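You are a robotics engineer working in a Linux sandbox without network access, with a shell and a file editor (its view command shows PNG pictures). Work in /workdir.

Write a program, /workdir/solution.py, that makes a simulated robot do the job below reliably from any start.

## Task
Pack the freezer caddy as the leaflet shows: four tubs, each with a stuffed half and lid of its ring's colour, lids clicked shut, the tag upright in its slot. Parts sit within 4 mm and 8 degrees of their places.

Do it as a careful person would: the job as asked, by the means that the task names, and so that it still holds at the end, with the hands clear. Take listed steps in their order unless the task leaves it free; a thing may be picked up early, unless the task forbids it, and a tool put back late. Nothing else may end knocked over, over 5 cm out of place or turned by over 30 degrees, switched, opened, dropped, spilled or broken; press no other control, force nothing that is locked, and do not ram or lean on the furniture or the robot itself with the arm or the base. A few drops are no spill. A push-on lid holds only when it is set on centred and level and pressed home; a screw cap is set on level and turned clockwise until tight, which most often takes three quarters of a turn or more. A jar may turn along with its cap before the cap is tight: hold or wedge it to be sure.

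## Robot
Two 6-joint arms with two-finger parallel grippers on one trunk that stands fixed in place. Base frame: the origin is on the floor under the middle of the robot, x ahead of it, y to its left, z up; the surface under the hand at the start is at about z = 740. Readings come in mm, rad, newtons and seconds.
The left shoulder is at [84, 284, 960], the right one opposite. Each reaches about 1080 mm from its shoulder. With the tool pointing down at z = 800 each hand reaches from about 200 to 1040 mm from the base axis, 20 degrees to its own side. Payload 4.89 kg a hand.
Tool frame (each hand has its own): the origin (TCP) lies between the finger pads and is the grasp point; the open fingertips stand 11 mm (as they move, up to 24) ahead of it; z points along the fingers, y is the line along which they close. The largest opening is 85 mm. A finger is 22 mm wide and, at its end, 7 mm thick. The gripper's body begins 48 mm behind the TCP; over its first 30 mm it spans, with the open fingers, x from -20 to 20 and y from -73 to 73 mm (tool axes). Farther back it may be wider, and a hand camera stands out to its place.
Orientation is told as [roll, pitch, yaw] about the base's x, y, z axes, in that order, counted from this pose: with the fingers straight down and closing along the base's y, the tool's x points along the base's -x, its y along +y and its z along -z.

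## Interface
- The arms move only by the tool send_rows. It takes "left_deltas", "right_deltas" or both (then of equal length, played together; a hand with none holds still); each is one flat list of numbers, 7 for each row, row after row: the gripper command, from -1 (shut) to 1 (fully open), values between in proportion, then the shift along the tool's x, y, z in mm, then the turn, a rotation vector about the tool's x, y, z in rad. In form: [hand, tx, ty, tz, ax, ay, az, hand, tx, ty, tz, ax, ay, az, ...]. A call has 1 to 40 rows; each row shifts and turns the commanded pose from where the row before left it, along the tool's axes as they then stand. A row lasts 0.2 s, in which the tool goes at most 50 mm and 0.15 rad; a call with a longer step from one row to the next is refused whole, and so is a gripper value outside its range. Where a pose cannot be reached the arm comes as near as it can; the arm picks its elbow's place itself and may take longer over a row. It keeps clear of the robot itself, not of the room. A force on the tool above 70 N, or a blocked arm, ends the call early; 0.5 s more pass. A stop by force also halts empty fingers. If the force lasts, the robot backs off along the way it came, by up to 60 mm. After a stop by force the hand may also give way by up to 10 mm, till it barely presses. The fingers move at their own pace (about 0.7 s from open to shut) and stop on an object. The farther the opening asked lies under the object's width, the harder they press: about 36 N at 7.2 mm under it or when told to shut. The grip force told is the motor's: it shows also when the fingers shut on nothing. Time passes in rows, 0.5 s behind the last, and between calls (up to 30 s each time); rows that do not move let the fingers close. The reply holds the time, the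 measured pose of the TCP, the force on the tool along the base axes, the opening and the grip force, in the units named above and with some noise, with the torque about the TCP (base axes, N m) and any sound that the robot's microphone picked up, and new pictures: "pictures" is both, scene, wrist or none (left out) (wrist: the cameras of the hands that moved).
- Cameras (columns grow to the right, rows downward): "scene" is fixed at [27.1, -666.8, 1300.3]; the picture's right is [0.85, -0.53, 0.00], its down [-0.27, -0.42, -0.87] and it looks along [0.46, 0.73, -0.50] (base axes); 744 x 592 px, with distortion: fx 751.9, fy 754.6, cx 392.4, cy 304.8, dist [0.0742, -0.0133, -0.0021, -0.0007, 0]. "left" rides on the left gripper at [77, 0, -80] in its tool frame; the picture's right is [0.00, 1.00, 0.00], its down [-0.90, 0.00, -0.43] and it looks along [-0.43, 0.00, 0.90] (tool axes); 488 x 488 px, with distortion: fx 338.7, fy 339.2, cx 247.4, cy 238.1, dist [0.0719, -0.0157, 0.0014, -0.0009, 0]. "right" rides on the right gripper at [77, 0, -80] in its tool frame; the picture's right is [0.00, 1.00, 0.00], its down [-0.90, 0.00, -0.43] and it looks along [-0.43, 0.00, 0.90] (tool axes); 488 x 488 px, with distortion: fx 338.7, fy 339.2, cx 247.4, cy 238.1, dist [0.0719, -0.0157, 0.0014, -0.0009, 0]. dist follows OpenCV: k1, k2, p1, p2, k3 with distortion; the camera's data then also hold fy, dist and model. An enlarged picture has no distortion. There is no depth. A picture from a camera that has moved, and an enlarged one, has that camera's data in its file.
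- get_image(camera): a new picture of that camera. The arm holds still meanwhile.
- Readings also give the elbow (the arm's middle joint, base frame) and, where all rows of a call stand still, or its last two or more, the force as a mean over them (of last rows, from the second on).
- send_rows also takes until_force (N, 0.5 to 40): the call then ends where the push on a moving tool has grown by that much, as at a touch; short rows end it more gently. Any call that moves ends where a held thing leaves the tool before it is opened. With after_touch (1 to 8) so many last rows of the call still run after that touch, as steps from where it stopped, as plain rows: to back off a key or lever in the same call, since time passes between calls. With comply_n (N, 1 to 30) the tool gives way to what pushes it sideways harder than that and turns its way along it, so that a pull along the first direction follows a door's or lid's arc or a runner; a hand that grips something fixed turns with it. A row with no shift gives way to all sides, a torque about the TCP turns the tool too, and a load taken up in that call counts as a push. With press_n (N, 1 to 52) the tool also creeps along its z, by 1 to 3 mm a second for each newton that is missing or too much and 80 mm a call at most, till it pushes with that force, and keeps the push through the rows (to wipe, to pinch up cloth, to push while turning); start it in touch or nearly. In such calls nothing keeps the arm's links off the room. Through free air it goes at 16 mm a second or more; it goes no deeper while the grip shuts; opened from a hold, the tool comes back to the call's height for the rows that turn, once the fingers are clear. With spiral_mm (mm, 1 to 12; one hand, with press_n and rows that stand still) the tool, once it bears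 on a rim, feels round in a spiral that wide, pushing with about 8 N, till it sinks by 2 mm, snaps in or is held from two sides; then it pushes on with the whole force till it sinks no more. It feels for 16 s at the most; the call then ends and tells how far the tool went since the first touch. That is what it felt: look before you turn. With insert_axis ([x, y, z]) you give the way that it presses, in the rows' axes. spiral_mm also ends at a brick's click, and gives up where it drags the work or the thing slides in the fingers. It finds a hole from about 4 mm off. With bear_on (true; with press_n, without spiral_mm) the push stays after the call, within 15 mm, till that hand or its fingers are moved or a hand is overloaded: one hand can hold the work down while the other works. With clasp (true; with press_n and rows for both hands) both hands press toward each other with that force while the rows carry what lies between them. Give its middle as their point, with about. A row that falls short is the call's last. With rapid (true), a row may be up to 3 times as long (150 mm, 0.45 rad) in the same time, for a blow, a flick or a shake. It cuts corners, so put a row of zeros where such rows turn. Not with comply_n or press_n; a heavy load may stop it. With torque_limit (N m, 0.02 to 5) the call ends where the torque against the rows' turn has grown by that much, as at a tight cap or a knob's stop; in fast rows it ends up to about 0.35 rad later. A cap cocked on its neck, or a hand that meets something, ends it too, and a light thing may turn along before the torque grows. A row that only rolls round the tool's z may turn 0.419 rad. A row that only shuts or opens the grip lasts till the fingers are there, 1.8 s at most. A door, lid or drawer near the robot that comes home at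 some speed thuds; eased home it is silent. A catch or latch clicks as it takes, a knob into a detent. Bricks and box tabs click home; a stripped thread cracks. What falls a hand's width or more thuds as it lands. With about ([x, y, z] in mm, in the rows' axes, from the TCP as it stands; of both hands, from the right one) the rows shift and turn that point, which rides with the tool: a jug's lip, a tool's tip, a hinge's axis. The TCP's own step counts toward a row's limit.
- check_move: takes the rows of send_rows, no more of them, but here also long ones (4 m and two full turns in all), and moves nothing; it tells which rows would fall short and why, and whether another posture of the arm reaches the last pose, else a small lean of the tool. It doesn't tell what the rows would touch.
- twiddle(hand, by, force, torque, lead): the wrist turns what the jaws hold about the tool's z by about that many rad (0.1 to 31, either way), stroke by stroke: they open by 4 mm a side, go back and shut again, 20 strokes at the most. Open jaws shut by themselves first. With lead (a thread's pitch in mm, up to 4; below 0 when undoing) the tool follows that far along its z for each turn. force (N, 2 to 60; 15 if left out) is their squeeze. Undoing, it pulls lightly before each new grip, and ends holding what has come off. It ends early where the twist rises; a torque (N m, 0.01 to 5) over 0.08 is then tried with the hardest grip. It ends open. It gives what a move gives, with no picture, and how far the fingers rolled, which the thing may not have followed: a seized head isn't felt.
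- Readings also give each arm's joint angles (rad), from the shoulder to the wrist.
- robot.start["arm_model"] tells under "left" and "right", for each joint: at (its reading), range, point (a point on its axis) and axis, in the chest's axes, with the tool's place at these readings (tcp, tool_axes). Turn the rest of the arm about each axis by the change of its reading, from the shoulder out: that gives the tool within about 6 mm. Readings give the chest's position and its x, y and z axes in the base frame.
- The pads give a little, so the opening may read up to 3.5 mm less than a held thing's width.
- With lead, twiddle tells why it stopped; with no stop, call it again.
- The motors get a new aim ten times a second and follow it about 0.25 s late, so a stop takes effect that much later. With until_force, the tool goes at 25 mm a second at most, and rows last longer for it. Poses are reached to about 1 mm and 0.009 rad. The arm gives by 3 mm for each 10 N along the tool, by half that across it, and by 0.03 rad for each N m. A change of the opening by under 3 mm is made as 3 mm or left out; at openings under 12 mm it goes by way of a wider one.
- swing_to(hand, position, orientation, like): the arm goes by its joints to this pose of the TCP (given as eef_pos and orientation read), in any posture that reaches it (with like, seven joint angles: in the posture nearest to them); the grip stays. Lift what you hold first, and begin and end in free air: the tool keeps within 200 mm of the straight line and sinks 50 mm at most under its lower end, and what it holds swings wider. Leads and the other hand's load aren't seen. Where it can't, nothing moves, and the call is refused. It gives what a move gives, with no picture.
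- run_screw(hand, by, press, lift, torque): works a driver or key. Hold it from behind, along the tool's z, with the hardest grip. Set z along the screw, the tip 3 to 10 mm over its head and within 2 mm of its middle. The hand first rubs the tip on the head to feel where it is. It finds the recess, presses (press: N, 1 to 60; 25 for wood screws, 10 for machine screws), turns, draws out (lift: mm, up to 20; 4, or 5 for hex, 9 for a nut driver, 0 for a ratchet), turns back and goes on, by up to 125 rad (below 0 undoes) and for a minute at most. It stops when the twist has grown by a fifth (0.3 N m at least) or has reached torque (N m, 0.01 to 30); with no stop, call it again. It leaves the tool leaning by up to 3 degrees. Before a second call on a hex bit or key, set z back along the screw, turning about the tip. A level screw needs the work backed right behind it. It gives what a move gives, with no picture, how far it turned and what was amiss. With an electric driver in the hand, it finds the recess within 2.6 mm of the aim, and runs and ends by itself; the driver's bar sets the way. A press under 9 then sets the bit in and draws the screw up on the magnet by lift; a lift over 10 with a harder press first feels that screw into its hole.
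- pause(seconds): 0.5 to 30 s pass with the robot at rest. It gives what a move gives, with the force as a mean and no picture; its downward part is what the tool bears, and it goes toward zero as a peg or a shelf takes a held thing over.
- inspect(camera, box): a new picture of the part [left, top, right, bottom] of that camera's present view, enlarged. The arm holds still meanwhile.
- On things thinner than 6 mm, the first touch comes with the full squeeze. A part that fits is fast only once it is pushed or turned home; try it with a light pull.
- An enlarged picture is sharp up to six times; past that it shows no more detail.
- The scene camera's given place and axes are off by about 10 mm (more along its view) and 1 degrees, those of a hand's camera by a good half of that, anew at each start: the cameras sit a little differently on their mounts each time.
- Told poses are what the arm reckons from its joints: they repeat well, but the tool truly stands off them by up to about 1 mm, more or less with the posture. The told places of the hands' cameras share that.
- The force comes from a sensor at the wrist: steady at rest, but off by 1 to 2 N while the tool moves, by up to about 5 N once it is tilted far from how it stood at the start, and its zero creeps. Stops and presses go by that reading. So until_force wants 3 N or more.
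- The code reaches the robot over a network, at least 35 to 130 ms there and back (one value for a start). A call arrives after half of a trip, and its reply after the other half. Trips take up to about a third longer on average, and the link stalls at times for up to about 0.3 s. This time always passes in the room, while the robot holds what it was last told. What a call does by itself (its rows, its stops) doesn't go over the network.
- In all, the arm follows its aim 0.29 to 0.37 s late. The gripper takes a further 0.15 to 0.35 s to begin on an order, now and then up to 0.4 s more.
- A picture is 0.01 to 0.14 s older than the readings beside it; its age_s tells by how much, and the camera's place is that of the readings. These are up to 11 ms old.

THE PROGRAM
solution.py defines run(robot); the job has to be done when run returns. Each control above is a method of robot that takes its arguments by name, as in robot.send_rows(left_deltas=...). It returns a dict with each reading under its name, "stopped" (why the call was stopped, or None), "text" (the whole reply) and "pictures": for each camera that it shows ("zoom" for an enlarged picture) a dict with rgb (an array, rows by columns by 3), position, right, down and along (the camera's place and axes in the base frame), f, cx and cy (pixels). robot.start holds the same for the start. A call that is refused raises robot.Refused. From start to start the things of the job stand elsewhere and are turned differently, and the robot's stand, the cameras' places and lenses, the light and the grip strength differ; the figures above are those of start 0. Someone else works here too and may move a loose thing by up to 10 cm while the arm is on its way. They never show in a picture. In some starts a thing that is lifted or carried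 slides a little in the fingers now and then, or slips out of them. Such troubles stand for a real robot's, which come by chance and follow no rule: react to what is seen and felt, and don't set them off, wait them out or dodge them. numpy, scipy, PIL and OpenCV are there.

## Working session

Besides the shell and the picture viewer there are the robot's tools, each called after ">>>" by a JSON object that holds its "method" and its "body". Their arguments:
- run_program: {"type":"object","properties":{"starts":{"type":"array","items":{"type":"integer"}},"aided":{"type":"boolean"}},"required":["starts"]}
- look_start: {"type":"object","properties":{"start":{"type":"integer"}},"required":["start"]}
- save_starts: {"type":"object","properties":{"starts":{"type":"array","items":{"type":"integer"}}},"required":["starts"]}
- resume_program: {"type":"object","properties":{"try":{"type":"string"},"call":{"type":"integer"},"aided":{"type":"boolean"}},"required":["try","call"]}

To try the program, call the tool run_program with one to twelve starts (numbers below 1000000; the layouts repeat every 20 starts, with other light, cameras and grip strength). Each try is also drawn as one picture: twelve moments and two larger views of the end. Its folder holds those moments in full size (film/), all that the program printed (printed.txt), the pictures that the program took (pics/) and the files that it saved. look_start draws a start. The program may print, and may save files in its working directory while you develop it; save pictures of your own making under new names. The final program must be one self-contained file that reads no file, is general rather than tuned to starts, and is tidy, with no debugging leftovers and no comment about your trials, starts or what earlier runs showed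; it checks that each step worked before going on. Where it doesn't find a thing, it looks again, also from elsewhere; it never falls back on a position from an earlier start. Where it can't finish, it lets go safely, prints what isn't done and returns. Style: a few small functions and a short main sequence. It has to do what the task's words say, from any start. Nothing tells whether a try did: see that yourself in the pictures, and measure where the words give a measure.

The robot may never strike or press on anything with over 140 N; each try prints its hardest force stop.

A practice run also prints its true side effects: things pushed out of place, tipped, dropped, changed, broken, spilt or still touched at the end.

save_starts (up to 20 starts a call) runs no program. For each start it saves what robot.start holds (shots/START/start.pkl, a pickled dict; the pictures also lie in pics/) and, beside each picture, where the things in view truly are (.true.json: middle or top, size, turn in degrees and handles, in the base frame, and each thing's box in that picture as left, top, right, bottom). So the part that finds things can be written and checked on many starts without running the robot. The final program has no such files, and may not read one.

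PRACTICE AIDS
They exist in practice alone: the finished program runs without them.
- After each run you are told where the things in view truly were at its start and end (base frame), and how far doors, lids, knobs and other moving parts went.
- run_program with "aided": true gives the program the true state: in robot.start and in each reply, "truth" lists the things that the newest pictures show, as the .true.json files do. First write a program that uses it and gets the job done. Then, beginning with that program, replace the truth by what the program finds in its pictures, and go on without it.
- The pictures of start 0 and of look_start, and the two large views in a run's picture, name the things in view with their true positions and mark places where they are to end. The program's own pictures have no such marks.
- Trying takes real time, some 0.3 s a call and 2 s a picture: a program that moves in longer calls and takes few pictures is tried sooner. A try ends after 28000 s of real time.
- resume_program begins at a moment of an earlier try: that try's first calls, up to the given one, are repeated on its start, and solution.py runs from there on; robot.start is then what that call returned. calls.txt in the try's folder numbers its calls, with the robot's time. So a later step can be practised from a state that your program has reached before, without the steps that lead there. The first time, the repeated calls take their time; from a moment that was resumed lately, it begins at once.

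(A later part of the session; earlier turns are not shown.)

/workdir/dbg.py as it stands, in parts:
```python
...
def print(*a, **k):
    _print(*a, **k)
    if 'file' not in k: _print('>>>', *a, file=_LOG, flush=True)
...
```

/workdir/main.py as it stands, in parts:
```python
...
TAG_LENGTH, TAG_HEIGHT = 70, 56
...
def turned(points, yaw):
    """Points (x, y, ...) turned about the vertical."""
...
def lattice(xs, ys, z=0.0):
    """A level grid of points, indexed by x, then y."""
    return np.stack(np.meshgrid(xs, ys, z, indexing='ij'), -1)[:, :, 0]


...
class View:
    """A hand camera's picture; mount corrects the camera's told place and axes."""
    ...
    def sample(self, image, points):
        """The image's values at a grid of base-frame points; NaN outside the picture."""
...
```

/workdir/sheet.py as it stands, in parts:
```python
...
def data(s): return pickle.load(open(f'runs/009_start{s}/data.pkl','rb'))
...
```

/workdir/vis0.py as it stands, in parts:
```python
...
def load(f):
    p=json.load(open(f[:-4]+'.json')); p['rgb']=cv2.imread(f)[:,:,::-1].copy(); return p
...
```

View /workdir/my/v5.png

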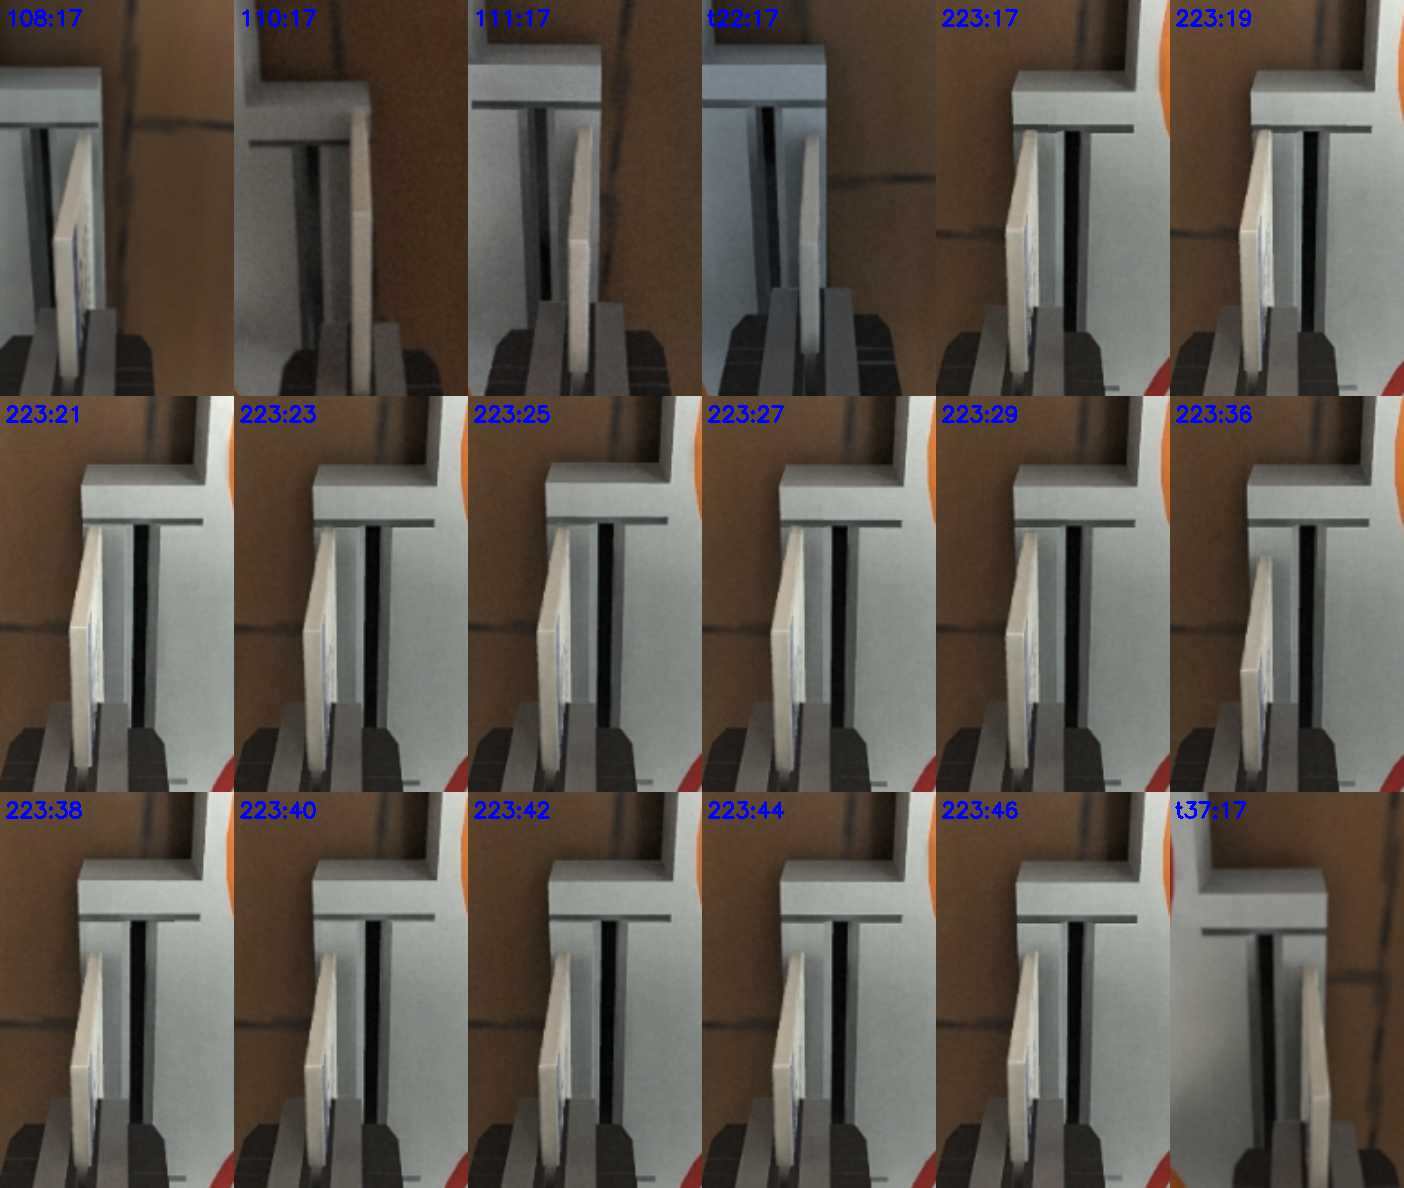

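```bash
cd /workdir && cat main.py
```

```text
"""Pack the freezer caddy: the tag, four tubs, four stuffed halves, four lids.

Things are found in the hand cameras' pictures by matching outlines of known size. Units are mm,
rad and N. A pose is (x, y, z, yaw) of a thing's top outline in the base frame.
"""
from dataclasses import dataclass

import cv2
import numpy as np
from scipy.optimize import least_squares
from scipy.spatial.transform import Rotation

UP = np.array([0.0, 0.0, 1.0])
FINGERS_DOWN = Rotation.from_matrix(np.diag([-1.0, 1.0, -1.0]))
PLATE_Z = 766.0     # top of the caddy
CARRY_Z = 905.0     # at this height a held thing clears all that lies on the table
LOOKOUT_Z = 1120.0  # at this height the hand also clears the leaflet
TAG_LENGTH, TAG_HEIGHT = 70, 56

# Places on the caddy, from the middle of its four rings.
WELLS = {'well 1': (-55, 54), 'well 2': (55, 54), 'well 3': (-55, -54), 'well 4': (55, -54)}
PLACES = {'slot': (0, -125), **WELLS}

# Where a hand stands to look: for the caddy in the base frame, else from the caddy's middle.
CADDY_LOOKOUTS = [(450, 0), (450, 200), (450, -200), (650, 0), (330, 0)]
TRAY_LOOKOUTS = [(-80, 330), (40, 270), (-160, 400), (-100, 150)]
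CALIBRATION_VIEWS = [(-20, -90, 1000, 0), (-20, 90, 1000, 0), (0, 25, 950, -1.5),
                     (-20, 0, 900, 0), (0, -25, 950, 1.5)]


class Trouble(Exception):
    """A step cannot go on."""


def turned(points, yaw):
    """Points (x, y, ...) turned about the vertical."""
    out = np.array(points, float)
    x, y = out[..., 0].copy(), out[..., 1].copy()
    out[..., 0] = np.cos(yaw) * x - np.sin(yaw) * y
    out[..., 1] = np.sin(yaw) * x + np.cos(yaw) * y
    return out


def nearest_turn(yaw, wanted, period=np.pi):
    """Of all turns alike to yaw, the one nearest to the wanted one."""
    return yaw + period * np.round((wanted - yaw) / period)


def apart(a, b):
    """Distance in plan."""
    return np.hypot(a[0] - b[0], a[1] - b[1])


def lattice(xs, ys, z=0.0):
    """A level grid of points, indexed by x, then y."""
    return np.stack(np.meshgrid(xs, ys, z, indexing='ij'), -1)[:, :, 0]


# ---------------------------------------------------------------------------------------- seeing

class View:
    """A hand camera's picture; mount corrects the camera's told place and axes."""

    def __init__(self, picture, mount):
        self.picture = picture
        self.rgb = cv2.GaussianBlur(picture['rgb'].astype(np.float32), (0, 0), 0.7)
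        red, green, blue = np.moveaxis(self.rgb, -1, 0)
        self.warmth = (red - blue) / (red + green + blue + 20)
        self.light = np.log(red + green + 20)
        self.set_mount(mount)

    def set_mount(self, mount):
        told = self.picture
        axes = Rotation.from_matrix(np.array([told['right'], told['down'], told['along']]).T)
        self.position = told['position'] + axes.apply(mount[:3])
        self.axes = (axes * Rotation.from_rotvec(mount[3:])).as_matrix()

    def sample(self, image, points):
        """The image's values at a grid of base-frame points; NaN outside the picture."""
        lens = self.picture
        k1, k2, p1, p2, _ = lens['dist']
        local = (points - self.position) @ self.axes
        x, y = local[..., 0] / local[..., 2], local[..., 1] / local[..., 2]
        r2 = np.minimum(x * x + y * y, 2)
        radial = 1 + k1 * r2 + k2 * r2 * r2
        u = lens['f'] * (x * radial + 2 * p1 * x * y + p2 * (r2 + 2 * x * x)) + lens['cx']
        v = lens['fy'] * (y * radial + p1 * (r2 + 2 * y * y) + 2 * p2 * x * y) + lens['cy']
        return cv2.remap(image, u.astype(np.float32), v.astype(np.float32), cv2.INTER_LINEAR,
                         borderValue=(np.nan,) * 4)


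def oval(a, b, z=0.0, power=2.0, count=60, centre=(0, 0), hole=False):
    """Edge points (x, y, z, normal x, normal y) of an oval; normals point out of the material."""
    angle = np.linspace(0, 2 * np.pi, count, endpoint=False)
    normals = np.c_[np.cos(angle), np.sin(angle)]
    dual = power / (power - 1)
    share = np.abs(normals * (a, b)) ** dual
    xy = np.sign(normals) * (a, b) * (share / share.sum(1, keepdims=True)) ** (1 / power)
    return np.c_[xy + centre, np.full(count, z), -normals if hole else normals]


def band(inner, outer, **options):
    """Edge points of a flat ring."""
    return np.r_[oval(outer, outer, **options), oval(inner, inner, hole=True, **options)]


def bar(length, width):
    """Edge points of a thin strip along x."""
    sides = [(x, side * width / 2, 0, 0, side) for side in (-1, 1)
             for x in np.linspace(-0.47, 0.47, 24) * length]
    ends = [(end * length / 2, y, 0, end, 0) for end in (-1, 1)
            for y in np.linspace(-0.2, 0.2, 12) * width]
    return np.array(sides + ends)


class Shape:
    """An outline within which a picture's channel is higher, by about contrast, than without.

    levels: its edge points at one or more heights; turns: the yaws that look different;
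    facing: edges that face the camera by more than this slope merge with a wall and are left out.
    """

    def __init__(self, levels, channel, contrast, turns=(0.0,), facing=np.inf):
        self.levels = np.array(levels)
        self.channel, self.contrast, self.turns, self.facing = channel, contrast, turns, facing

    def outline(self, view, pose):
        """The edge points that the camera sees outermost, and their normals."""
        points = turned(self.levels[..., :3], pose[3]) + pose[:3]
        normals = turned(np.pad(self.levels[0, :, 3:], ((0, 0), (0, 1))), pose[3])
        rays = points - view.position
        slopes = (rays * normals).sum(-1) / -rays[..., 2]
        clear = slopes[0] > -self.facing
        return points[slopes.argmax(0), np.arange(len(normals))][clear], normals[clear]

    def step(self, view, points, across):
        """The channel's drop across points, as a share of the expected contrast."""
        image = getattr(view, self.channel)
        drop = view.sample(image, points - across) - view.sample(image, points + across)
        return drop / self.contrast

    def match(self, view, pose, shifts):
        """For each shift of the pose, how well the picture shows the outline there (0 to 1)."""
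        points, normals = self.outline(view, pose)
        step = np.clip(self.step(view, points + shifts[:, None], 1.4 * normals), -1, 1)
        return np.nansum(step, 1) / np.maximum(np.isfinite(step).sum(1), len(points) / 3)

    def edges(self, view, pose, reach):
        """Outline points that have an edge within reach, their normals and the edges' offsets."""
        points, normals = self.outline(view, pose)
        offsets = np.arange(-reach, reach + 0.01, 0.2)
        lines = points[:, None] + normals[:, None] * offsets[:, None]
        step = np.nan_to_num(self.step(view, lines, normals[:, None]))
        best = step.argmax(1)
        seen = (step.max(1) > 0.4) & (best > 0) & (best < len(offsets) - 1)
        return points[seen], normals[seen], offsets[best[seen]]

    def fit(self, view, pose, reach=6, depth=0):
        """The best pose near the given one (reach in plan, depth in height), and its match."""
        pose = np.array(pose, float)
        steps, sight = np.linspace(-reach, reach, min(2 * reach + 1, 41)), pose[:3] - view.position
        shifts = np.concatenate([lattice(steps, steps).reshape(-1, 3) + sight / sight[2] * rise
                                 for rise in np.linspace(-depth, depth, 5 if depth else 1)])
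        merit = self.match(view, pose, shifts) - 0.003 * np.linalg.norm(shifts, axis=1)
        pose[:3] += shifts[merit.argmax()]
        for span in (4, 3, 1.6):
            points, normals, offsets = self.edges(view, pose, span)
            rays, arms = points - view.position, points - pose[:3]
            rise = (rays * normals).sum(1) / -rays[:, 2] * (depth > 0)
            spin = arms[:, 0] * normals[:, 1] - arms[:, 1] * normals[:, 0]
            effect, change = np.c_[normals[:, :2], rise, spin], np.zeros(4)
            for scale in (span / 2, span / 4, 0.5, 0.5):
                weighted = effect.T / (1 + ((effect @ change - offsets) / scale) ** 2)
                damping = np.diag([0.05, 0.05, 0.05, 5])
                change = np.linalg.solve(weighted @ effect + damping, weighted @ offsets)
            pose += change
        return pose, self.match(view, pose, np.zeros((1, 3)))[0]

    def search(self, view, z, least, half=300, cell=1.5):
        """Rough poses, best first, at which the outline shows at height z below the camera."""
        marks = self.levels[0, ::2]
        size, pad = int(2 * half / cell), int(np.hypot(*marks[:, :2].T).max() / cell) + 4
        axis = (np.arange(size + 2 * pad) - pad) * cell - half
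        grid = lattice(view.position[0] + 140 + axis, view.position[1] + axis, z)
        plan = view.sample(getattr(view, self.channel), grid) / self.contrast

        def shifted(point):
            i, j = np.rint(point / cell).astype(int) + pad
            return plan[i:i + size, j:j + size]

        scores = np.zeros((len(self.turns), size, size), np.float32)
        for score, yaw in zip(scores, self.turns):
            for point, across in zip(turned(marks[:, :2], yaw), 2 * turned(marks[:, 3:], yaw)):
                step = shifted(point - across) - shifted(point + across)
                score += np.nan_to_num(np.clip(step, -1, 1)) / len(marks)
        best, poses = scores.max(0), []
        while best.max() > least:
            i, j = np.unravel_index(best.argmax(), best.shape)
            poses.append(np.r_[grid[i + pad, j + pad], self.turns[scores[:, i, j].argmax()]])
            cv2.circle(best, (int(j), int(i)), int(40 / cell), 0, -1)
        return poses


RING = Shape([band(46.8, 52.2)], 'warmth', 0.2)
RINGS = Shape([np.concatenate([band(46.8, 52.2, count=24, centre=xy) for xy in WELLS.values()])],
              'warmth', 0.2, np.radians(np.arange(0, 90, 2.5)))


def colour_of(view, shape, pose):
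    """'red' or 'orange', from just inside the outline."""
    points, normals = shape.outline(view, pose)
    red, green, blue = np.nanmedian(view.sample(view.rgb, (points - 2 * normals)[None])[0], 0)
    return 'orange' if green - blue > 0.25 * (red - blue) else 'red'


def stands_free(view, pose):
    """Whether the same ground lies on both sides of a strip, unlike at a tray's edge."""
    flanks = lattice(np.linspace(-30, 30, 13), (-18, 18))
    left, right = np.median(view.sample(view.warmth, pose[:3] + turned(flanks, pose[3])), 0)
    return abs(left - right) < 0.1


def foot_shift(view, pose):
    """How far a tag that stands on the caddy has its foot from pose, along its length."""
    shifts = np.arange(18, -18, -0.2)
    line = lattice(shifts - TAG_LENGTH / 2, (-0.6, 0, 0.6), -TAG_HEIGHT)
    warmth = view.sample(view.warmth, pose[:3] + turned(line, pose[3])).mean(1)
    off_tag = np.abs(warmth - np.median(warmth[:15])) > 0.03
    return shifts[off_tag.argmax()] if off_tag.any() else 0


def spot_caddy(view):
    """The rings' pose, or None; its height takes up the camera's error along its view."""
    fits = [RINGS.fit(view, pose, 4, depth=4) for z in PLATE_Z + np.array([0, -11, 11])
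            for pose in RINGS.search(view, z, 0.22, cell=2)[:1]]
    pose, score = max(fits, key=lambda fit: fit[1], default=(None, 0))
    return pose if score > 0.3 else None


def slot_turn(view, pose):
    """Of the four yaws that fit the rings, the one that has the white tab around the slot."""
    tab = lattice(np.linspace(-40, 40, 17), PLACES['slot'][1] + np.array([-9, -6, 5, 7]))
    yaws = pose[3] + np.arange(4) * np.pi / 2
    light = [np.median(np.nan_to_num(view.sample(view.light, pose[:3] + turned(tab, yaw))))
             for yaw in yaws]
    return yaws[np.argmax(light)]


def fit_mount(views, caddy):
    """The camera's mount, the caddy's pose and the misfit, from several views of the rings."""
    mount = np.zeros(6)
    for reach in (30, 8, 3):
        sightings, scores = [], []
        for view in views:
            view.set_mount(mount)
            pose, score = RINGS.fit(view, caddy, reach, depth=reach / 2)
            points, normals, offsets = RINGS.edges(view, pose, 2)
            rays = (points + normals * offsets[:, None] - view.position) @ view.axes
            sightings.append((rays, turned(points - pose[:3], -pose[3]), turned(normals, -pose[3])))
            scores.append(score)
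        if max(scores) < 0.3:
            break

        def misses(x):
            out = []
            for view, (rays, marks, normals), blur in zip(views, sightings, x[9:]):
                view.set_mount(x[:6])
                rays = rays @ view.axes.T
                hits = view.position + rays * (PLATE_Z - view.position[2]) / rays[:, 2:]
                hits = turned(hits - (x[6], x[7], PLATE_Z), -x[8])
                out.append(((hits - marks) * normals).sum(1) - blur)
            return np.concatenate(out)

        guess = np.r_[mount, caddy[[0, 1, 3]], np.zeros(len(views))]
        best = least_squares(misses, guess, loss='soft_l1', f_scale=0.5, x_scale='jac')
        mount, caddy = best.x[:6], np.array([best.x[6], best.x[7], PLATE_Z, best.x[8]])
    return mount, caddy, best.fun.std() if min(scores) > 0.3 else np.inf


# ----------------------------------------------------------------------------------------- parts

@dataclass(eq=False)
class Part:
    name: str
    shape: Shape
    least: float     # match from which it counts as found on a tray
    sure: float      # and in its place
    tray_z: float    # height of its outline where it is supplied
    seat_z: float    # and in its place
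    grip_z: float    # height of the TCP over the outline
    clear: float     # height over its seat at which it is lined up
    wide: float      # opening to take it from a tray
    narrow: float    # opening within the caddy
    shut: float      # opening asked to hold it
    held: tuple      # range of the opening while it is held
    touch: float     # force that ends a move down
    sag: float       # how far over its usual height the hand may stop with the part home
    slack: float     # how far off it may seem to lie from between the fingers
    within: float    # how far off it may seem to lie in its place
    push: float = 0  # how far the hand is sent on after the touch, at most
    wall: float = 0  # a tub is pinched by its wall, this far from its axis
    lean: float = 0  # with the hand leaning as the wall does

    def hand(self, pose, yaw, side):
        """Position and angles of the hand that holds the part at pose, on the given side."""
        position = pose[:3] + turned((0, side * self.wall, self.grip_z), yaw)
        return position, np.array([-side * self.lean, 0, yaw])


TAG_TOP = bar(TAG_LENGTH, 3)
TAG = Part('tag', Shape([TAG_TOP], 'light', 0.6, np.radians(np.arange(-90, 90, 4)), 0.15),
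           least=0.55, sure=0.7, tray_z=800, seat_z=804, grip_z=1, clear=32,
           wide=25, narrow=20, shut=0, held=(1.5, 6), touch=7, sag=2.5, slack=10, within=4, push=6)
TUB = Part('tub', Shape([band(43.5, 46.5, count=48)], 'light', 0.06),
< truncated lines 316-421 >
...conds=0.6)
        return False

    def let_go(self, width):
        self.grip(width)
        self.shift(25, 8)
        self.rise(self.position[2] + 40)

    def reaches(self, position, angles):
        return 'fall short' not in self.robot.check_move(**self.rows(position, angles, 200))['text']

    def look(self):
        return View(self.robot.get_image(camera=self.name)['pictures'][self.name], self.mount)


# --------------------------------------------------------------------------------------- packing

class Packer:
    """Works with one arm at a time while the other waits high over its own side."""

    def __init__(self, robot):
        self.arm, self.idle = Arm(robot, 'right', -1), Arm(robot, 'left', 1)
        self.colours = {}
        self.undone = [(TAG, 'slot')]
        self.undone += [(part, well) for part in (TUB, HALF, LID) for well in WELLS]

    def park(self, arm):
        x, y = (430, 50) if arm.caddy is None else arm.caddy[:2]
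        arm.rise()
        arm.go((x + 20, y + 400 * arm.side, LOOKOUT_Z + 60))

    def change_arms(self):
        self.park(self.arm)
        self.arm, self.idle = self.idle, self.arm

    def find_caddy(self):
        """Search for the rings, then confirm them from straight above."""
        arm = self.arm
        arm.rise()
        known = [] if arm.caddy is None else [arm.caddy[:2] - (40, 0)]
        for stand in known + CADDY_LOOKOUTS:
            for _ in range(3):
                arm.go((*stand, LOOKOUT_Z - 50))
                view = arm.look()
                pose = spot_caddy(view)
                if pose is None:
                    break
                if apart(pose, np.add(stand, (40, 0))) < 30:
                    pose[3] = (nearest_turn(pose[3], arm.caddy[3], np.pi / 2) if known
                               else slot_turn(view, pose))
                    arm.caddy = self.idle.caddy = np.r_[pose[:2], PLATE_Z, pose[3]]
                    return view, pose
                stand = pose[:2] - (40, 0)
        raise Trouble('the caddy is not to be seen')

    def calibrate(self):
        """Learn how the working arm's camera sits, from views of the caddy's rings."""
        arm = self.arm
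        for _ in range(3):
            views = []
            for x, y, z, yaw in CALIBRATION_VIEWS:
                arm.go((arm.caddy[0] + x, arm.caddy[1] + y, z), (0, 0, yaw))
                views.append(arm.look())
            mount, caddy, misfit = fit_mount(views, arm.caddy)
            if misfit < 0.6:
                arm.mount, arm.caddy = mount, caddy
                return
            print('The views of the caddy disagree; looking again.')
            self.find_caddy()
        raise Trouble(f'the {arm.name} camera could not be calibrated')

    def survey(self):
        """Find the caddy, read its rings' colours and calibrate both cameras."""
        for arm in (self.arm, self.idle):
            arm.rise(LOOKOUT_Z)
        self.park(self.idle)
        view, caddy = self.find_caddy()
        self.colours = {well: colour_of(view, RING, caddy + turned((*xy, 0, 0), caddy[3]))
                        for well, xy in WELLS.items()}
        self.change_arms()
        self.calibrate()
        self.change_arms()
        self.calibrate()

    def seat(self, part, place):
        """The pose that a part is to have at a place on the caddy."""
        caddy = self.arm.caddy
        return np.r_[caddy[:2] + turned(PLACES[place], caddy[3]), part.seat_z, caddy[3]]

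    def hand_side(self, place):
        """A tub is held by the side that faces away from its neighbour."""
        return np.sign(turned(PLACES[place], self.arm.caddy[3])[1])

    def hand_yaw(self, part, goal):
        """The working hand's yaw at the caddy: along a long part, else straight ahead."""
        return nearest_turn(goal[3], -self.arm.side * np.pi / 2) if part in (TAG, HALF) else 0

    def by_leaflet(self, pose):
        """Whether a pose lies behind the caddy, where the leaflet's print may look like parts."""
        x, y = pose[:2] - self.arm.caddy[:2]
        return x > 185 and abs(y) < 230

    def find(self, part, colour, avoid):
        """A loose part's pose and the picture that shows it, searching both sides of the caddy."""
        for x, y in TRAY_LOOKOUTS:
            for turn in range(2):
                if turn:
                    self.change_arms()
                arm = self.arm
                arm.rise()
                arm.go((arm.caddy[0] + x, arm.caddy[1] + y * arm.side, LOOKOUT_Z))
                view = arm.look()
                poses = [pose for pose in spot_parts(view, part, colour)
                         if apart(pose, arm.caddy) > 135 and not self.by_leaflet(pose)]
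                if poses:
                    return min(poses, key=lambda pose: sum(apart(pose, p) < 8 for p in avoid)), view
        raise Trouble(f'no loose {part.name} is to be seen')

    def pick(self, part, pose, yaw, side, width, wary=True):
        """Take the part near pose; give the hand's pose at the grip, or None.

        A wary hand does not shut if the part seems to have moved while it came down.
        """
        if not self.arm.reaches(*part.hand(pose, yaw, side)):
            self.change_arms()
        arm = self.arm
        arm.width = width
        position, angles = part.hand(pose, yaw, side)
        arm.go(position + 65 * UP, angles)
        pose, score = part.shape.fit(arm.look(), pose)
        if score < 0.45:
            return None
        if part in (TAG, HALF):
            yaw = nearest_turn(pose[3], yaw)
        position, angles = part.hand(pose, yaw, side)
        if not arm.go(position + 35 * UP, angles, 0.6) or arm.lower(position[2], part.touch + 1):
            return None
        seen, score = part.shape.fit(arm.look(), pose)
        moved = score < 0.2 or apart(seen, pose) > part.slack
        if (wary and moved) or arm.position[2] > position[2] + 4:
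            return None
        arm.grip(part.shut)
        if not arm.holds(part):
            arm.let_go(width)
            return None
        arm.shift(65, 12)
        return (position, angles) if arm.holds(part) else None

    def look_over(self, part, place, forward):
        """A picture from above a place, with the hand turned as it holds the part there."""
        arm, goal = self.arm, self.seat(part, place)
        position, angles = part.hand(goal, self.hand_yaw(part, goal), self.hand_side(place))
        arm.rise()
        arm.go((*position[:2] + turned((forward, 0), angles[2]), CARRY_Z), angles)
        return arm.look()

    def aim(self, part, place):
        """Look past the held part at its place; give the pose to set it at."""
        arm = self.arm
        for attempt in range(3):
            if attempt:
                print(f'The place for the {part.name} is not where it was; looking again.')
                self.find_caddy()
            for forward in (55, 68):
                view = self.look_over(part, place, forward)
                if part in (TAG, TUB):
                    caddy, score = RINGS.fit(view, arm.caddy)
                    if score > 0.3:
                        arm.caddy = caddy
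                        return self.seat(part, place)
                else:
                    tub, score = TUB.shape.fit(view, self.seat(TUB, place))
                    if score > 0.38:
                        return np.r_[tub[:2], part.seat_z, arm.caddy[3]]
        raise Trouble('its place is not to be seen')

    def line_up(self, part, goal, side):
        """Hold the part just over goal, allowing for how it sits in the fingers."""
        arm = self.arm
        over = goal + (0, 0, part.clear, 0)
        position, angles = part.hand(over, self.hand_yaw(part, goal), side)
        arm.go((*position[:2], max(position[2], min(arm.position[2], CARRY_Z - 25))), angles)
        for _ in range(4):
            if not arm.go(position, angles, 0.6) or not arm.holds(part):
                return False
            if part in (TAG, TUB):
                return True
            seen, score = part.shape.fit(arm.look(), over, 8, depth=2)
            error = over - seen
            if score < 0.3 or apart(seen, arm.position) > 8:
                return False
            if part is LID:
                error[3] = 0
            if np.hypot(*error[:2]) < 0.8 and abs(error[2]) < 2 and abs(error[3]) < 0.03:
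                break
            position, angles = arm.position + error[:3], angles + error[3] * UP
        return True

    def set_in(self, part):
        """Lower the lined-up part; tell whether it went home."""
        arm = self.arm
        home = arm.position[2] - part.clear
        for margin in (min(4, part.sag), part.sag):
            if not arm.lower(home - 8, part.touch):
                return False
            if arm.position[2] < home + margin:
                return self.press(part)
        return False

    def press(self, part):
        """Push the tag flat on the slot's floor, or a lid until it clicks."""
        arm, pushed = self.arm, 0
        while pushed < part.push and not arm.clicked:
            arm.shift(-3.5)
            pushed += 3.5
        if pushed:
            arm.shift(pushed - 1.5)
        return arm.clicked or part is not LID

    def square_up(self, slot):
        """Stand the tag beside its slot and grip it anew, level; give its shift in the fingers."""
        arm, yaw = self.arm, self.hand_yaw(TAG, slot)
        stand = np.r_[slot[:2] + turned((0, -10), slot[3]), PLATE_Z + TAG_HEIGHT, yaw]
        position, angles = TAG.hand(stand, yaw, 0)
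        arm.go(position + 30 * UP, angles, 0.6)
        arm.lower(position[2] - 8, TAG.touch)
        arm.grip(13)
        arm.go(position, angles, 1)
        arm.grip(TAG.shut)
        stand[:2] = arm.position[:2]
        shift = foot_shift(arm.look(), stand)
        arm.shift(12)
        return turned((shift, 0), yaw)

    def deliver(self, part, place, first):
        """Bring the held part home and let go of it; tell whether that worked.

        The tag only fits its slot when it sits in the fingers as it was first taken.
        """
        for attempt, along in enumerate((0, 0, 0, -2, 2, 0, -4, 4) if part is TAG else (0, 0, 0)):
            goal = self.aim(part, place)
            if part is TAG and (attempt or not first) and self.arm.holds(TAG):
                goal[:2] += turned((along, 0), goal[3]) - self.square_up(goal)
            if not self.line_up(part, goal, self.hand_side(place)):
                return False
            if self.set_in(part):
                self.arm.let_go(part.narrow)
                return True
            print(f'The {part.name} did not go home; trying again.')
        return False

    def put_back(self, part, position, angles):
        """Set a held part down where it was taken."""
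        arm = self.arm
        arm.rise()
        arm.go((*position[:2], CARRY_Z), angles)
        arm.go(position + 45 * UP, angles, 0.6)
        arm.lower(position[2] - 10, part.touch)
        arm.let_go(part.narrow)

    def examine(self, part, place):
        """The pose of the part that lies at a place, or None, and whether it sits as it should."""
        goal = self.seat(part, place)
        for forward in (10, 50):
            view = self.look_over(part, place, forward)
            pose, score = part.shape.fit(view, goal, 9)
            if score > part.sure and part is HALF:
                tub = TUB.shape.fit(view, self.seat(TUB, place), 3)[0]
                return pose, apart(pose, tub) < part.within and abs(pose[3] - goal[3]) < 0.09
            if score > part.sure:
                return pose, apart(pose, goal) < part.within
        return None, False

    def take(self, part, place, tried):
        """Find and pick up a loose part for a place; give the hand's pose at the grip, or None."""
        pose, view = self.find(part, self.colours[place] if part in (HALF, LID) else None, tried)
        new = all(apart(pose, earlier) > 4 for earlier in tried)
        tried.append(pose)
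        side = self.hand_side(place)
        yaw = nearest_turn(pose[3], 0) if part in (TAG, HALF) else 0
        if part is TUB:
            yaw = roomy_turn(pose, side, spot_parts(view, TUB) + spot_parts(view, HALF))
        return self.pick(part, pose, yaw, side, part.wide, wary=new)

    def fill(self, part, place):
        """Get one part to its place, mending what goes wrong on the way."""
        there, tried = None, []
        for attempt in range(6):
            if there is None:
                grip = self.take(part, place, tried)
                if grip is None:
                    print(f'Missed the {part.name}; looking again.')
                    continue
            else:
                yaw = self.hand_yaw(part, there)
                grip = self.pick(part, there, yaw, self.hand_side(place), part.narrow)
            self.arm.clicked = False
            try:
                home = grip is not None and self.deliver(part, place, attempt == 0)
            finally:
                if grip is not None and self.arm.width == part.shut and self.arm.holds(part):
                    self.put_back(part, *grip)
            there, sits = self.examine(part, place)
            if sits and (home or self.arm.clicked or part in (TUB, HALF)):
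                return
            print(f'The {part.name} is not in its place yet; trying again.')
        raise Trouble('it would not go in')

    def pack(self, part, places):
        """Fill places with one kind of part, coming back once to any that fail; give those done."""
        for place in places * 2:
            if (part, place) in self.undone:
                try:
                    self.fill(part, place)
                    self.undone.remove((part, place))
                except Trouble as why:
                    print(f'Leaving the {part.name} ({place}): {why}.')
        return [place for place in places if (part, place) not in self.undone]

    def review(self):
        """Look once more at the tag and the lids."""
        for part, place in [(TAG, 'slot')] + [(LID, well) for well in WELLS]:
            if (part, place) not in self.undone and not self.examine(part, place)[1]:
                self.undone.append((part, place))
                self.pack(part, [place])

    def withdraw(self):
        try:
            self.park(self.arm)
        except (Trouble, self.arm.robot.Refused) as why:
            print(f'The hand could not be withdrawn: {why}.')


def run(robot):
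    packer, wells = Packer(robot), list(WELLS)
    try:
        packer.survey()
        packer.pack(TAG, ['slot'])
        for part in (TUB, HALF, LID):
            wells = packer.pack(part, wells)
        packer.review()
    except (Trouble, robot.Refused) as why:
        print(f'Stopping: {why}.')
    packer.withdraw()
    for part, place in packer.undone:
        print(f'Not done: the {part.name} ({place}).')
    if not packer.undone:
        print('The caddy is packed.')
```

```bash
cd /workdir && cat dbg.py && cat tagtest.py && cat v5.py && ls runs | tail -20
```

```text
# ---- development logging
import sys as _sys, pickle as _pickle
_LOG = open('log.txt', 'w'); _DATA = []; _N = [0]
def _l(*a): print(*a, file=_LOG, flush=True)
def _r(x, n=1): return np.round(np.array(x, float), n).tolist()
def _who():
    f = _sys._getframe(2); names = []
    while f and f.f_code.co_name not in ('run', '_run'):
        if f.f_code.co_name in Packer.__dict__ or f.f_code.co_name in ('grip', 'lower', 'let_go', 'rise'): names.append(f.f_code.co_name)
        f = f.f_back
    return '<'.join(names[:2])
_play = Arm.play
def _p(self, position, angles, step=45, **o):
    try: return _play(self, position, angles, step, **o)
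    finally:
        r = self.reply
        extra = [l[:70] for l in r['text'].split('\n') if l.startswith(('stopped', 'heard')) or 'short' in l]
        _l(self.name[0], r['time_s'], _who(), _r(self.position), _r(self.read('orientation'), 3), 'e', _r(self.position - position), 'F', r[self.name + '_ft_force'], 'op', r[self.name + '_opening'], r[self.name + '_grip_force'], extra or '')
Arm.play = _p
_look = Arm.look
def _k(self):
    v = _look(self); _DATA.append(dict(tag=_who(), hand=self.name, pic=v.picture, mount=self.mount, pos=self.position, rpy=self.read('orientation'), caddy=self.caddy, fits=[])); return v
Arm.look = _k
_fit = Shape.fit
def _f(self, view, pose, reach=6, depth=0):
    p, s = _fit(self, view, pose, reach, depth)
    if _sys._getframe(1).f_code.co_name != 'fit_mount':
        n = next((q.name for q in (TAG, TUB, HALF, LID) if q.shape is self), 'caddy')
        _l('    FIT', len(_DATA) - 1, _who(), n, _r(p[:3]), round(np.degrees(p[3]), 1), 'd', _r((p - pose)[:3]), round(np.degrees(p[3] - pose[3]), 1), 'q', round(float(s), 2))
        _DATA[-1]['fits'].append((n, p, s))
    return p, s
Shape.fit = _f
_fm = fit_mount
def fit_mount(views, caddy):
    m, c, e = _fm(views, caddy); _l('    MOUNT', _r(m[:3]), _r(np.degrees(m[3:]), 2), _r(c[:2]), round(np.degrees(c[3]), 2), round(e, 2)); return m, c, e
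_print = print
def print(*a, **k):
    _print(*a, **k)
    if 'file' not in k: _print('>>>', *a, file=_LOG, flush=True)
_run = run
def run(robot):
    try: _run(robot)
    finally: _pickle.dump(_DATA, open('data.pkl', 'wb'))

# ---- development only: the tag alone, taken askew
import random as _random, os as _os
_rng = _random.Random(_os.urandom(8))
_hand = Part.hand
_skew = [None]
def _h(self, pose, yaw, side):
    p, a = _hand(self, pose, yaw, side)
    if self is TAG and _skew[0] is not None:
        t, dx, dz = _skew[0]
        return p + turned((dx, 0, dz), yaw), a + (0, t, 0)
    return p, a
Part.hand = _h
_pk = Packer.pick
_count = [0]
def pick(self, part, pose, yaw, side, width, wary=True):
    _count[0] += 1
    if _count[0] == 1:
        _skew[0] = (_rng.uniform(-0.25, 0.25), _rng.uniform(-4, 4), _rng.uniform(0, 8)); _l('>>> SKEW', np.round(_skew[0], 2))
    try: g = _pk(self, part, pose, yaw, side, width, False)
    finally: _skew[0] = None
    return g
Packer.pick = pick
_fs = foot_shift
def foot_shift(view, pose):
    d = _fs(view, pose); _l('    FOOT', len(_DATA) - 1, round(float(d), 1)); _DATA[-1]['foot'] = pose.copy(); return d
def _run(robot):
    p = Packer(robot)
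    p.survey(); p.pack(TAG, ['slot']); p.withdraw()
import pickle, sys, numpy as np, cv2, glob
ims=[]
for d in sorted(glob.glob(sys.argv[1])):
    D=pickle.load(open(d+'/data.pkl','rb'))
    for i,e in enumerate(D):
        if 'foot' in e and len(ims)<18:
            ims.append(cv2.putText(cv2.resize(e['pic']['rgb'][110:330,180:310],None,fx=1.8,fy=1.8),d[-3:]+':'+str(i),(5,25),0,0.7,(0,0,255),2))
ims+=[ims[0]*0]*(-len(ims)%6)
cv2.imwrite('my/v5.png',np.vstack([np.hstack(ims[i:i+6]) for i in range(0,len(ims),6)])[...,::-1])
015_start119
015_start121
016_start200
016_start202
016_start204
016_start213
016_start215
016_start216
016_start217
016_start218
016_start223
016_start227
016_start235
016_start35
017_start108
017_start110
017_start111
017_start22
017_start223
017_start37
```

```bash
cd /workdir && sed -n 312,425p main.py
```

```text
           least=0.55, sure=0.7, tray_z=800, seat_z=804, grip_z=1, clear=32,
           wide=25, narrow=20, shut=0, held=(1.5, 6), touch=7, sag=2.5, slack=10, within=4, push=6)
TUB = Part('tub', Shape([band(43.5, 46.5, count=48)], 'light', 0.06),
           least=0.65, sure=0.45, tray_z=795.2, seat_z=796.2, grip_z=4.8, clear=33,
           wide=24, narrow=16, shut=0, held=(1.8, 9), touch=5, sag=9, slack=5, within=2.4,
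           wall=44, lean=0.095)
HALF_RIM = np.r_[oval(31.6, 25.3, power=2.4), oval(26.8, 20.8, power=2.3, hole=True)]
HALF = Part('half', Shape([HALF_RIM], 'warmth', 0.15, np.radians(np.arange(-90, 90, 15)), 0.2),
            least=0.45, sure=0.5, tray_z=773, seat_z=778, grip_z=13, clear=55,
            wide=66, narrow=53, shut=49, held=(48, 55), touch=3, sag=4, slack=3, within=2.5)
LID = Part('lid', Shape([oval(50.2, 50.2, z, count=72) for z in (0, -7.5)], 'warmth', 0.15),
           least=0.62, sure=0.42, tray_z=752.8, seat_z=798.8, grip_z=27.2, clear=22,
           wide=50, narrow=45, shut=0, held=(20, 27), touch=4, sag=4, slack=5, within=4.5, push=20)


def spot_parts(view, part, colour=None):
    """Poses of the parts of one kind, and colour if given, that a lookout's picture shows."""
    poses = part.shape.search(view, part.tray_z, part.least)
    return [part.shape.fit(view, pose, 2)[0] for pose in poses
            if (colour is None or colour_of(view, part.shape, pose) == colour)
            and (part is not TAG or stands_free(view, pose))]


def roomy_turn(tub, side, others):
    """The hand's yaw that leaves the finger outside a tub room from the things around it."""
    def room(yaw):
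        finger = tub[:2] + turned((0, side * 70), yaw)
        gaps = [apart(finger, other) - 47 for other in others if apart(tub, other) > 30]
        return min(gaps + [18]) - 3 * abs(yaw)
    return max(np.linspace(-1.5, 1.5, 13), key=room)


# ---------------------------------------------------------------------------------------- moving

class Arm:
    """One arm with its gripper and camera. Every move starts from the measured pose."""

    def __init__(self, robot, name, side):
        self.robot, self.name, self.side = robot, name, side
        self.reply, self.width = robot.start, 85
        self.mount = np.zeros(6)
        self.caddy = None  # each arm reckons a little differently, so each has its own
        self.clicked = False

    def read(self, what):
        return np.array(self.reply[f'{self.name}_{what}'])

    @property
    def position(self):
        return self.read('eef_pos')

    def rows(self, position, angles, step):
        """Rows along a straight line to a pose, and a still one to settle."""
        way, was = position - self.position, self.read('orientation')
        count = int(max(np.linalg.norm(way) / step, np.linalg.norm(angles - was) / 0.13)) + 1
        frames = Rotation.from_euler('xyz', np.linspace(was, angles, count + 1)) * FINGERS_DOWN
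        back = frames[:-1].inv()
        rows = np.zeros((count + 1, 7))
        rows[:, 0] = self.width / 42.5 - 1
        rows[:-1, 1:] = np.c_[back.apply(way / count), (back * frames[1:]).as_rotvec()]
        return {f'{self.name}_deltas': rows.ravel().tolist()}

    def play(self, position, angles, step=45, **options):
        """Make one move; tell whether a touch ended it."""
        self.reply = self.robot.send_rows(**self.rows(position, angles, step), **options)
        sounds = self.reply['text'].partition('heard:')[2]
        self.clicked |= 'snap' in sounds or 'click' in sounds
        stop = self.reply['stopped']
        touched = bool(stop) and 'left the tool' not in stop
        if touched and 'until_force' not in options:
            raise Trouble(stop)
        return touched

    def go(self, position, angles=(0, 0, 0), within=5.0):
        """Move through free air, correcting what is left over; tell whether it got about there."""
        position, angles = np.array(position, float), np.array(angles, float)
        for _ in range(4):
            self.play(position, angles)
            miss = np.linalg.norm((self.position - position) * (1, 1, 0.4))
            if miss < within:
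                break
        return miss < within + 2

    def shift(self, height, step=45, **options):
        """Move straight up or down."""
        return self.play(self.position + height * UP, self.read('orientation'), step, **options)

    def rise(self, z=CARRY_Z):
        for _ in range(2):
            if self.position[2] < z - 5:
                self.shift(z - self.position[2], 25)

    def lower(self, z, force):
        """Go down gently to z or to a touch; tell whether it touched."""
        drop = z - self.position[2]
        return self.shift(drop, max(5, -drop / 38), until_force=force)

    def grip(self, width):
        self.width = width
        self.shift(0)
        if self.reply['stopped']:
            self.shift(0)

    def holds(self, part):
        """Whether the fingers are on the part; a doubtful reading is taken again."""
        for _ in range(2):
            if part.held[0] < self.read('opening') < part.held[1] and self.read('grip_force') > 0.5:
                return True
            self.reply = self.robot.pause(seconds=0.6)
        return False

    def let_go(self, width):
        self.grip(width)
        self.shift(25, 8)
```

```bash
cd /workdir && cat > fs.py <<'EOF'
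import pickle, sys, glob, numpy as np, cv2
import matplotlib; matplotlib.use('Agg')
import matplotlib.pyplot as plt
from main import *
E=[]
for d in sorted(glob.glob(sys.argv[1])):
    D=pickle.load(open(d+'/data.pkl','rb'))
    for i,e in enumerate(D):
        if 'foot' in e: E.append((d[-3:],i,e))
print(len(E))
sel=[x for x in E if x[0]!='223']+[x for x in E if x[0]=='223'][::3]
fig,ax=plt.subplots(3,len(sel),figsize=(2.2*len(sel),10))
for k,(n,i,e) in enumerate(sel):
    v=View(e['pic'],e['mount']); pose=e['foot']
    xs=np.arange(-60,-5,0.2); ys=np.arange(-12,12,0.2)
    g=pose[:3]+turned(lattice(xs,ys,-TAG_HEIGHT),pose[3])
    ax[0,k].imshow(np.nan_to_num(v.sample(v.rgb,g)).astype(np.uint8),extent=(-12,12,-5,-60)); ax[0,k].set_title(f'{n}:{i}')
    ax[1,k].imshow(v.sample(v.warmth,g),extent=(-12,12,-5,-60))
    line=pose[:3]+turned(lattice(xs,(-0.6,0,0.6),-TAG_HEIGHT),pose[3])
    ax[2,k].plot(v.sample(v.warmth,line).mean(1),xs); ax[2,k].plot((v.sample(v.light,line).mean(1)-5.7)/4,xs); ax[2,k].set_ylim(-5,-60)
    print(n,i,turned(v.position-pose[:3],-pose[3]).round(1))
plt.tight_layout(); plt.savefig('my/v6.png',dpi=70)
EOF
python3 fs.py 'runs/017_*'
```

```text
Traceback (most recent call last):
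  File "/workdir/fs.py", line 2, in <module>
    import matplotlib; matplotlib.use('Agg')
    ^^^^^^^^^^^^^^^^^
ModuleNotFoundError: No module named 'matplotlib'
```

```bash
cd /workdir && cat > fs.py <<'EOF'
import pickle, sys, glob, numpy as np, cv2
from main import *
E=[]
for d in sorted(glob.glob(sys.argv[1])):
    D=pickle.load(open(d+'/data.pkl','rb'))
    for i,e in enumerate(D):
        if 'foot' in e: E.append((d[-3:],i,e))
print(len(E))
sel=[x for x in E if x[0]!='223']+[x for x in E if x[0]=='223'][::3]
cols=[]
for k,(n,i,e) in enumerate(sel):
    v=View(e['pic'],e['mount']); pose=e['foot']
    xs=np.arange(-60,-5,0.2); ys=np.arange(-12,12,0.2)
    g=pose[:3]+turned(lattice(xs,ys,-TAG_HEIGHT),pose[3])
    a=np.nan_to_num(v.sample(v.rgb,g)).astype(np.uint8)
    cv2.putText(a,f'{n}:{i}',(2,15),0,0.5,(0,0,255),1)
    w=np.nan_to_num(v.sample(v.warmth,g)); w=np.clip((w-np.median(w[100:200]))*1200+128,0,255).astype(np.uint8)
    w=np.dstack([w]*3)
    line=pose[:3]+turned(lattice(xs,(-0.6,0,0.6),-TAG_HEIGHT),pose[3])
    p=np.full_like(a,255)
    ww=v.sample(v.warmth,line).mean(1); ll=v.sample(v.light,line).mean(1)
    for arr,sc,c in ((ww,500,(255,0,0)),(ll,120,(0,0,255))):
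        pts=np.c_[(arr-np.median(arr[100:200]))*sc+60,np.arange(len(arr))].astype(np.int32)
        cv2.polylines(p,[pts],False,c)
    for im in (a,w,p): im[125,:10]=(0,200,0)
    cols.append(np.pad(np.vstack([a,w,p]),((0,0),(2,2),(0,0))))
    print(n,i,turned(v.position-pose[:3],-pose[3]).round(1))
cv2.imwrite('my/v6.png',np.hstack(cols)[...,::-1])
EOF
python3 fs.py 'runs/017_*'
```

```text
18
108 17 [-77.   10.2  82.3]
110 17 [-80.1  -1.4  79.7]
111 17 [-71.5   3.2  74.8]
t22 17 [-72.4   1.4  80.3]
t37 17 [-77.8  -4.5  76.3]
223 17 [-75.3   7.   82.2]
223 23 [-75.5   6.8  81.7]
223 29 [-75.7   7.3  81.8]
223 40 [-75.8   7.   81.5]
223 46 [-75.4   6.6  82.6]
```

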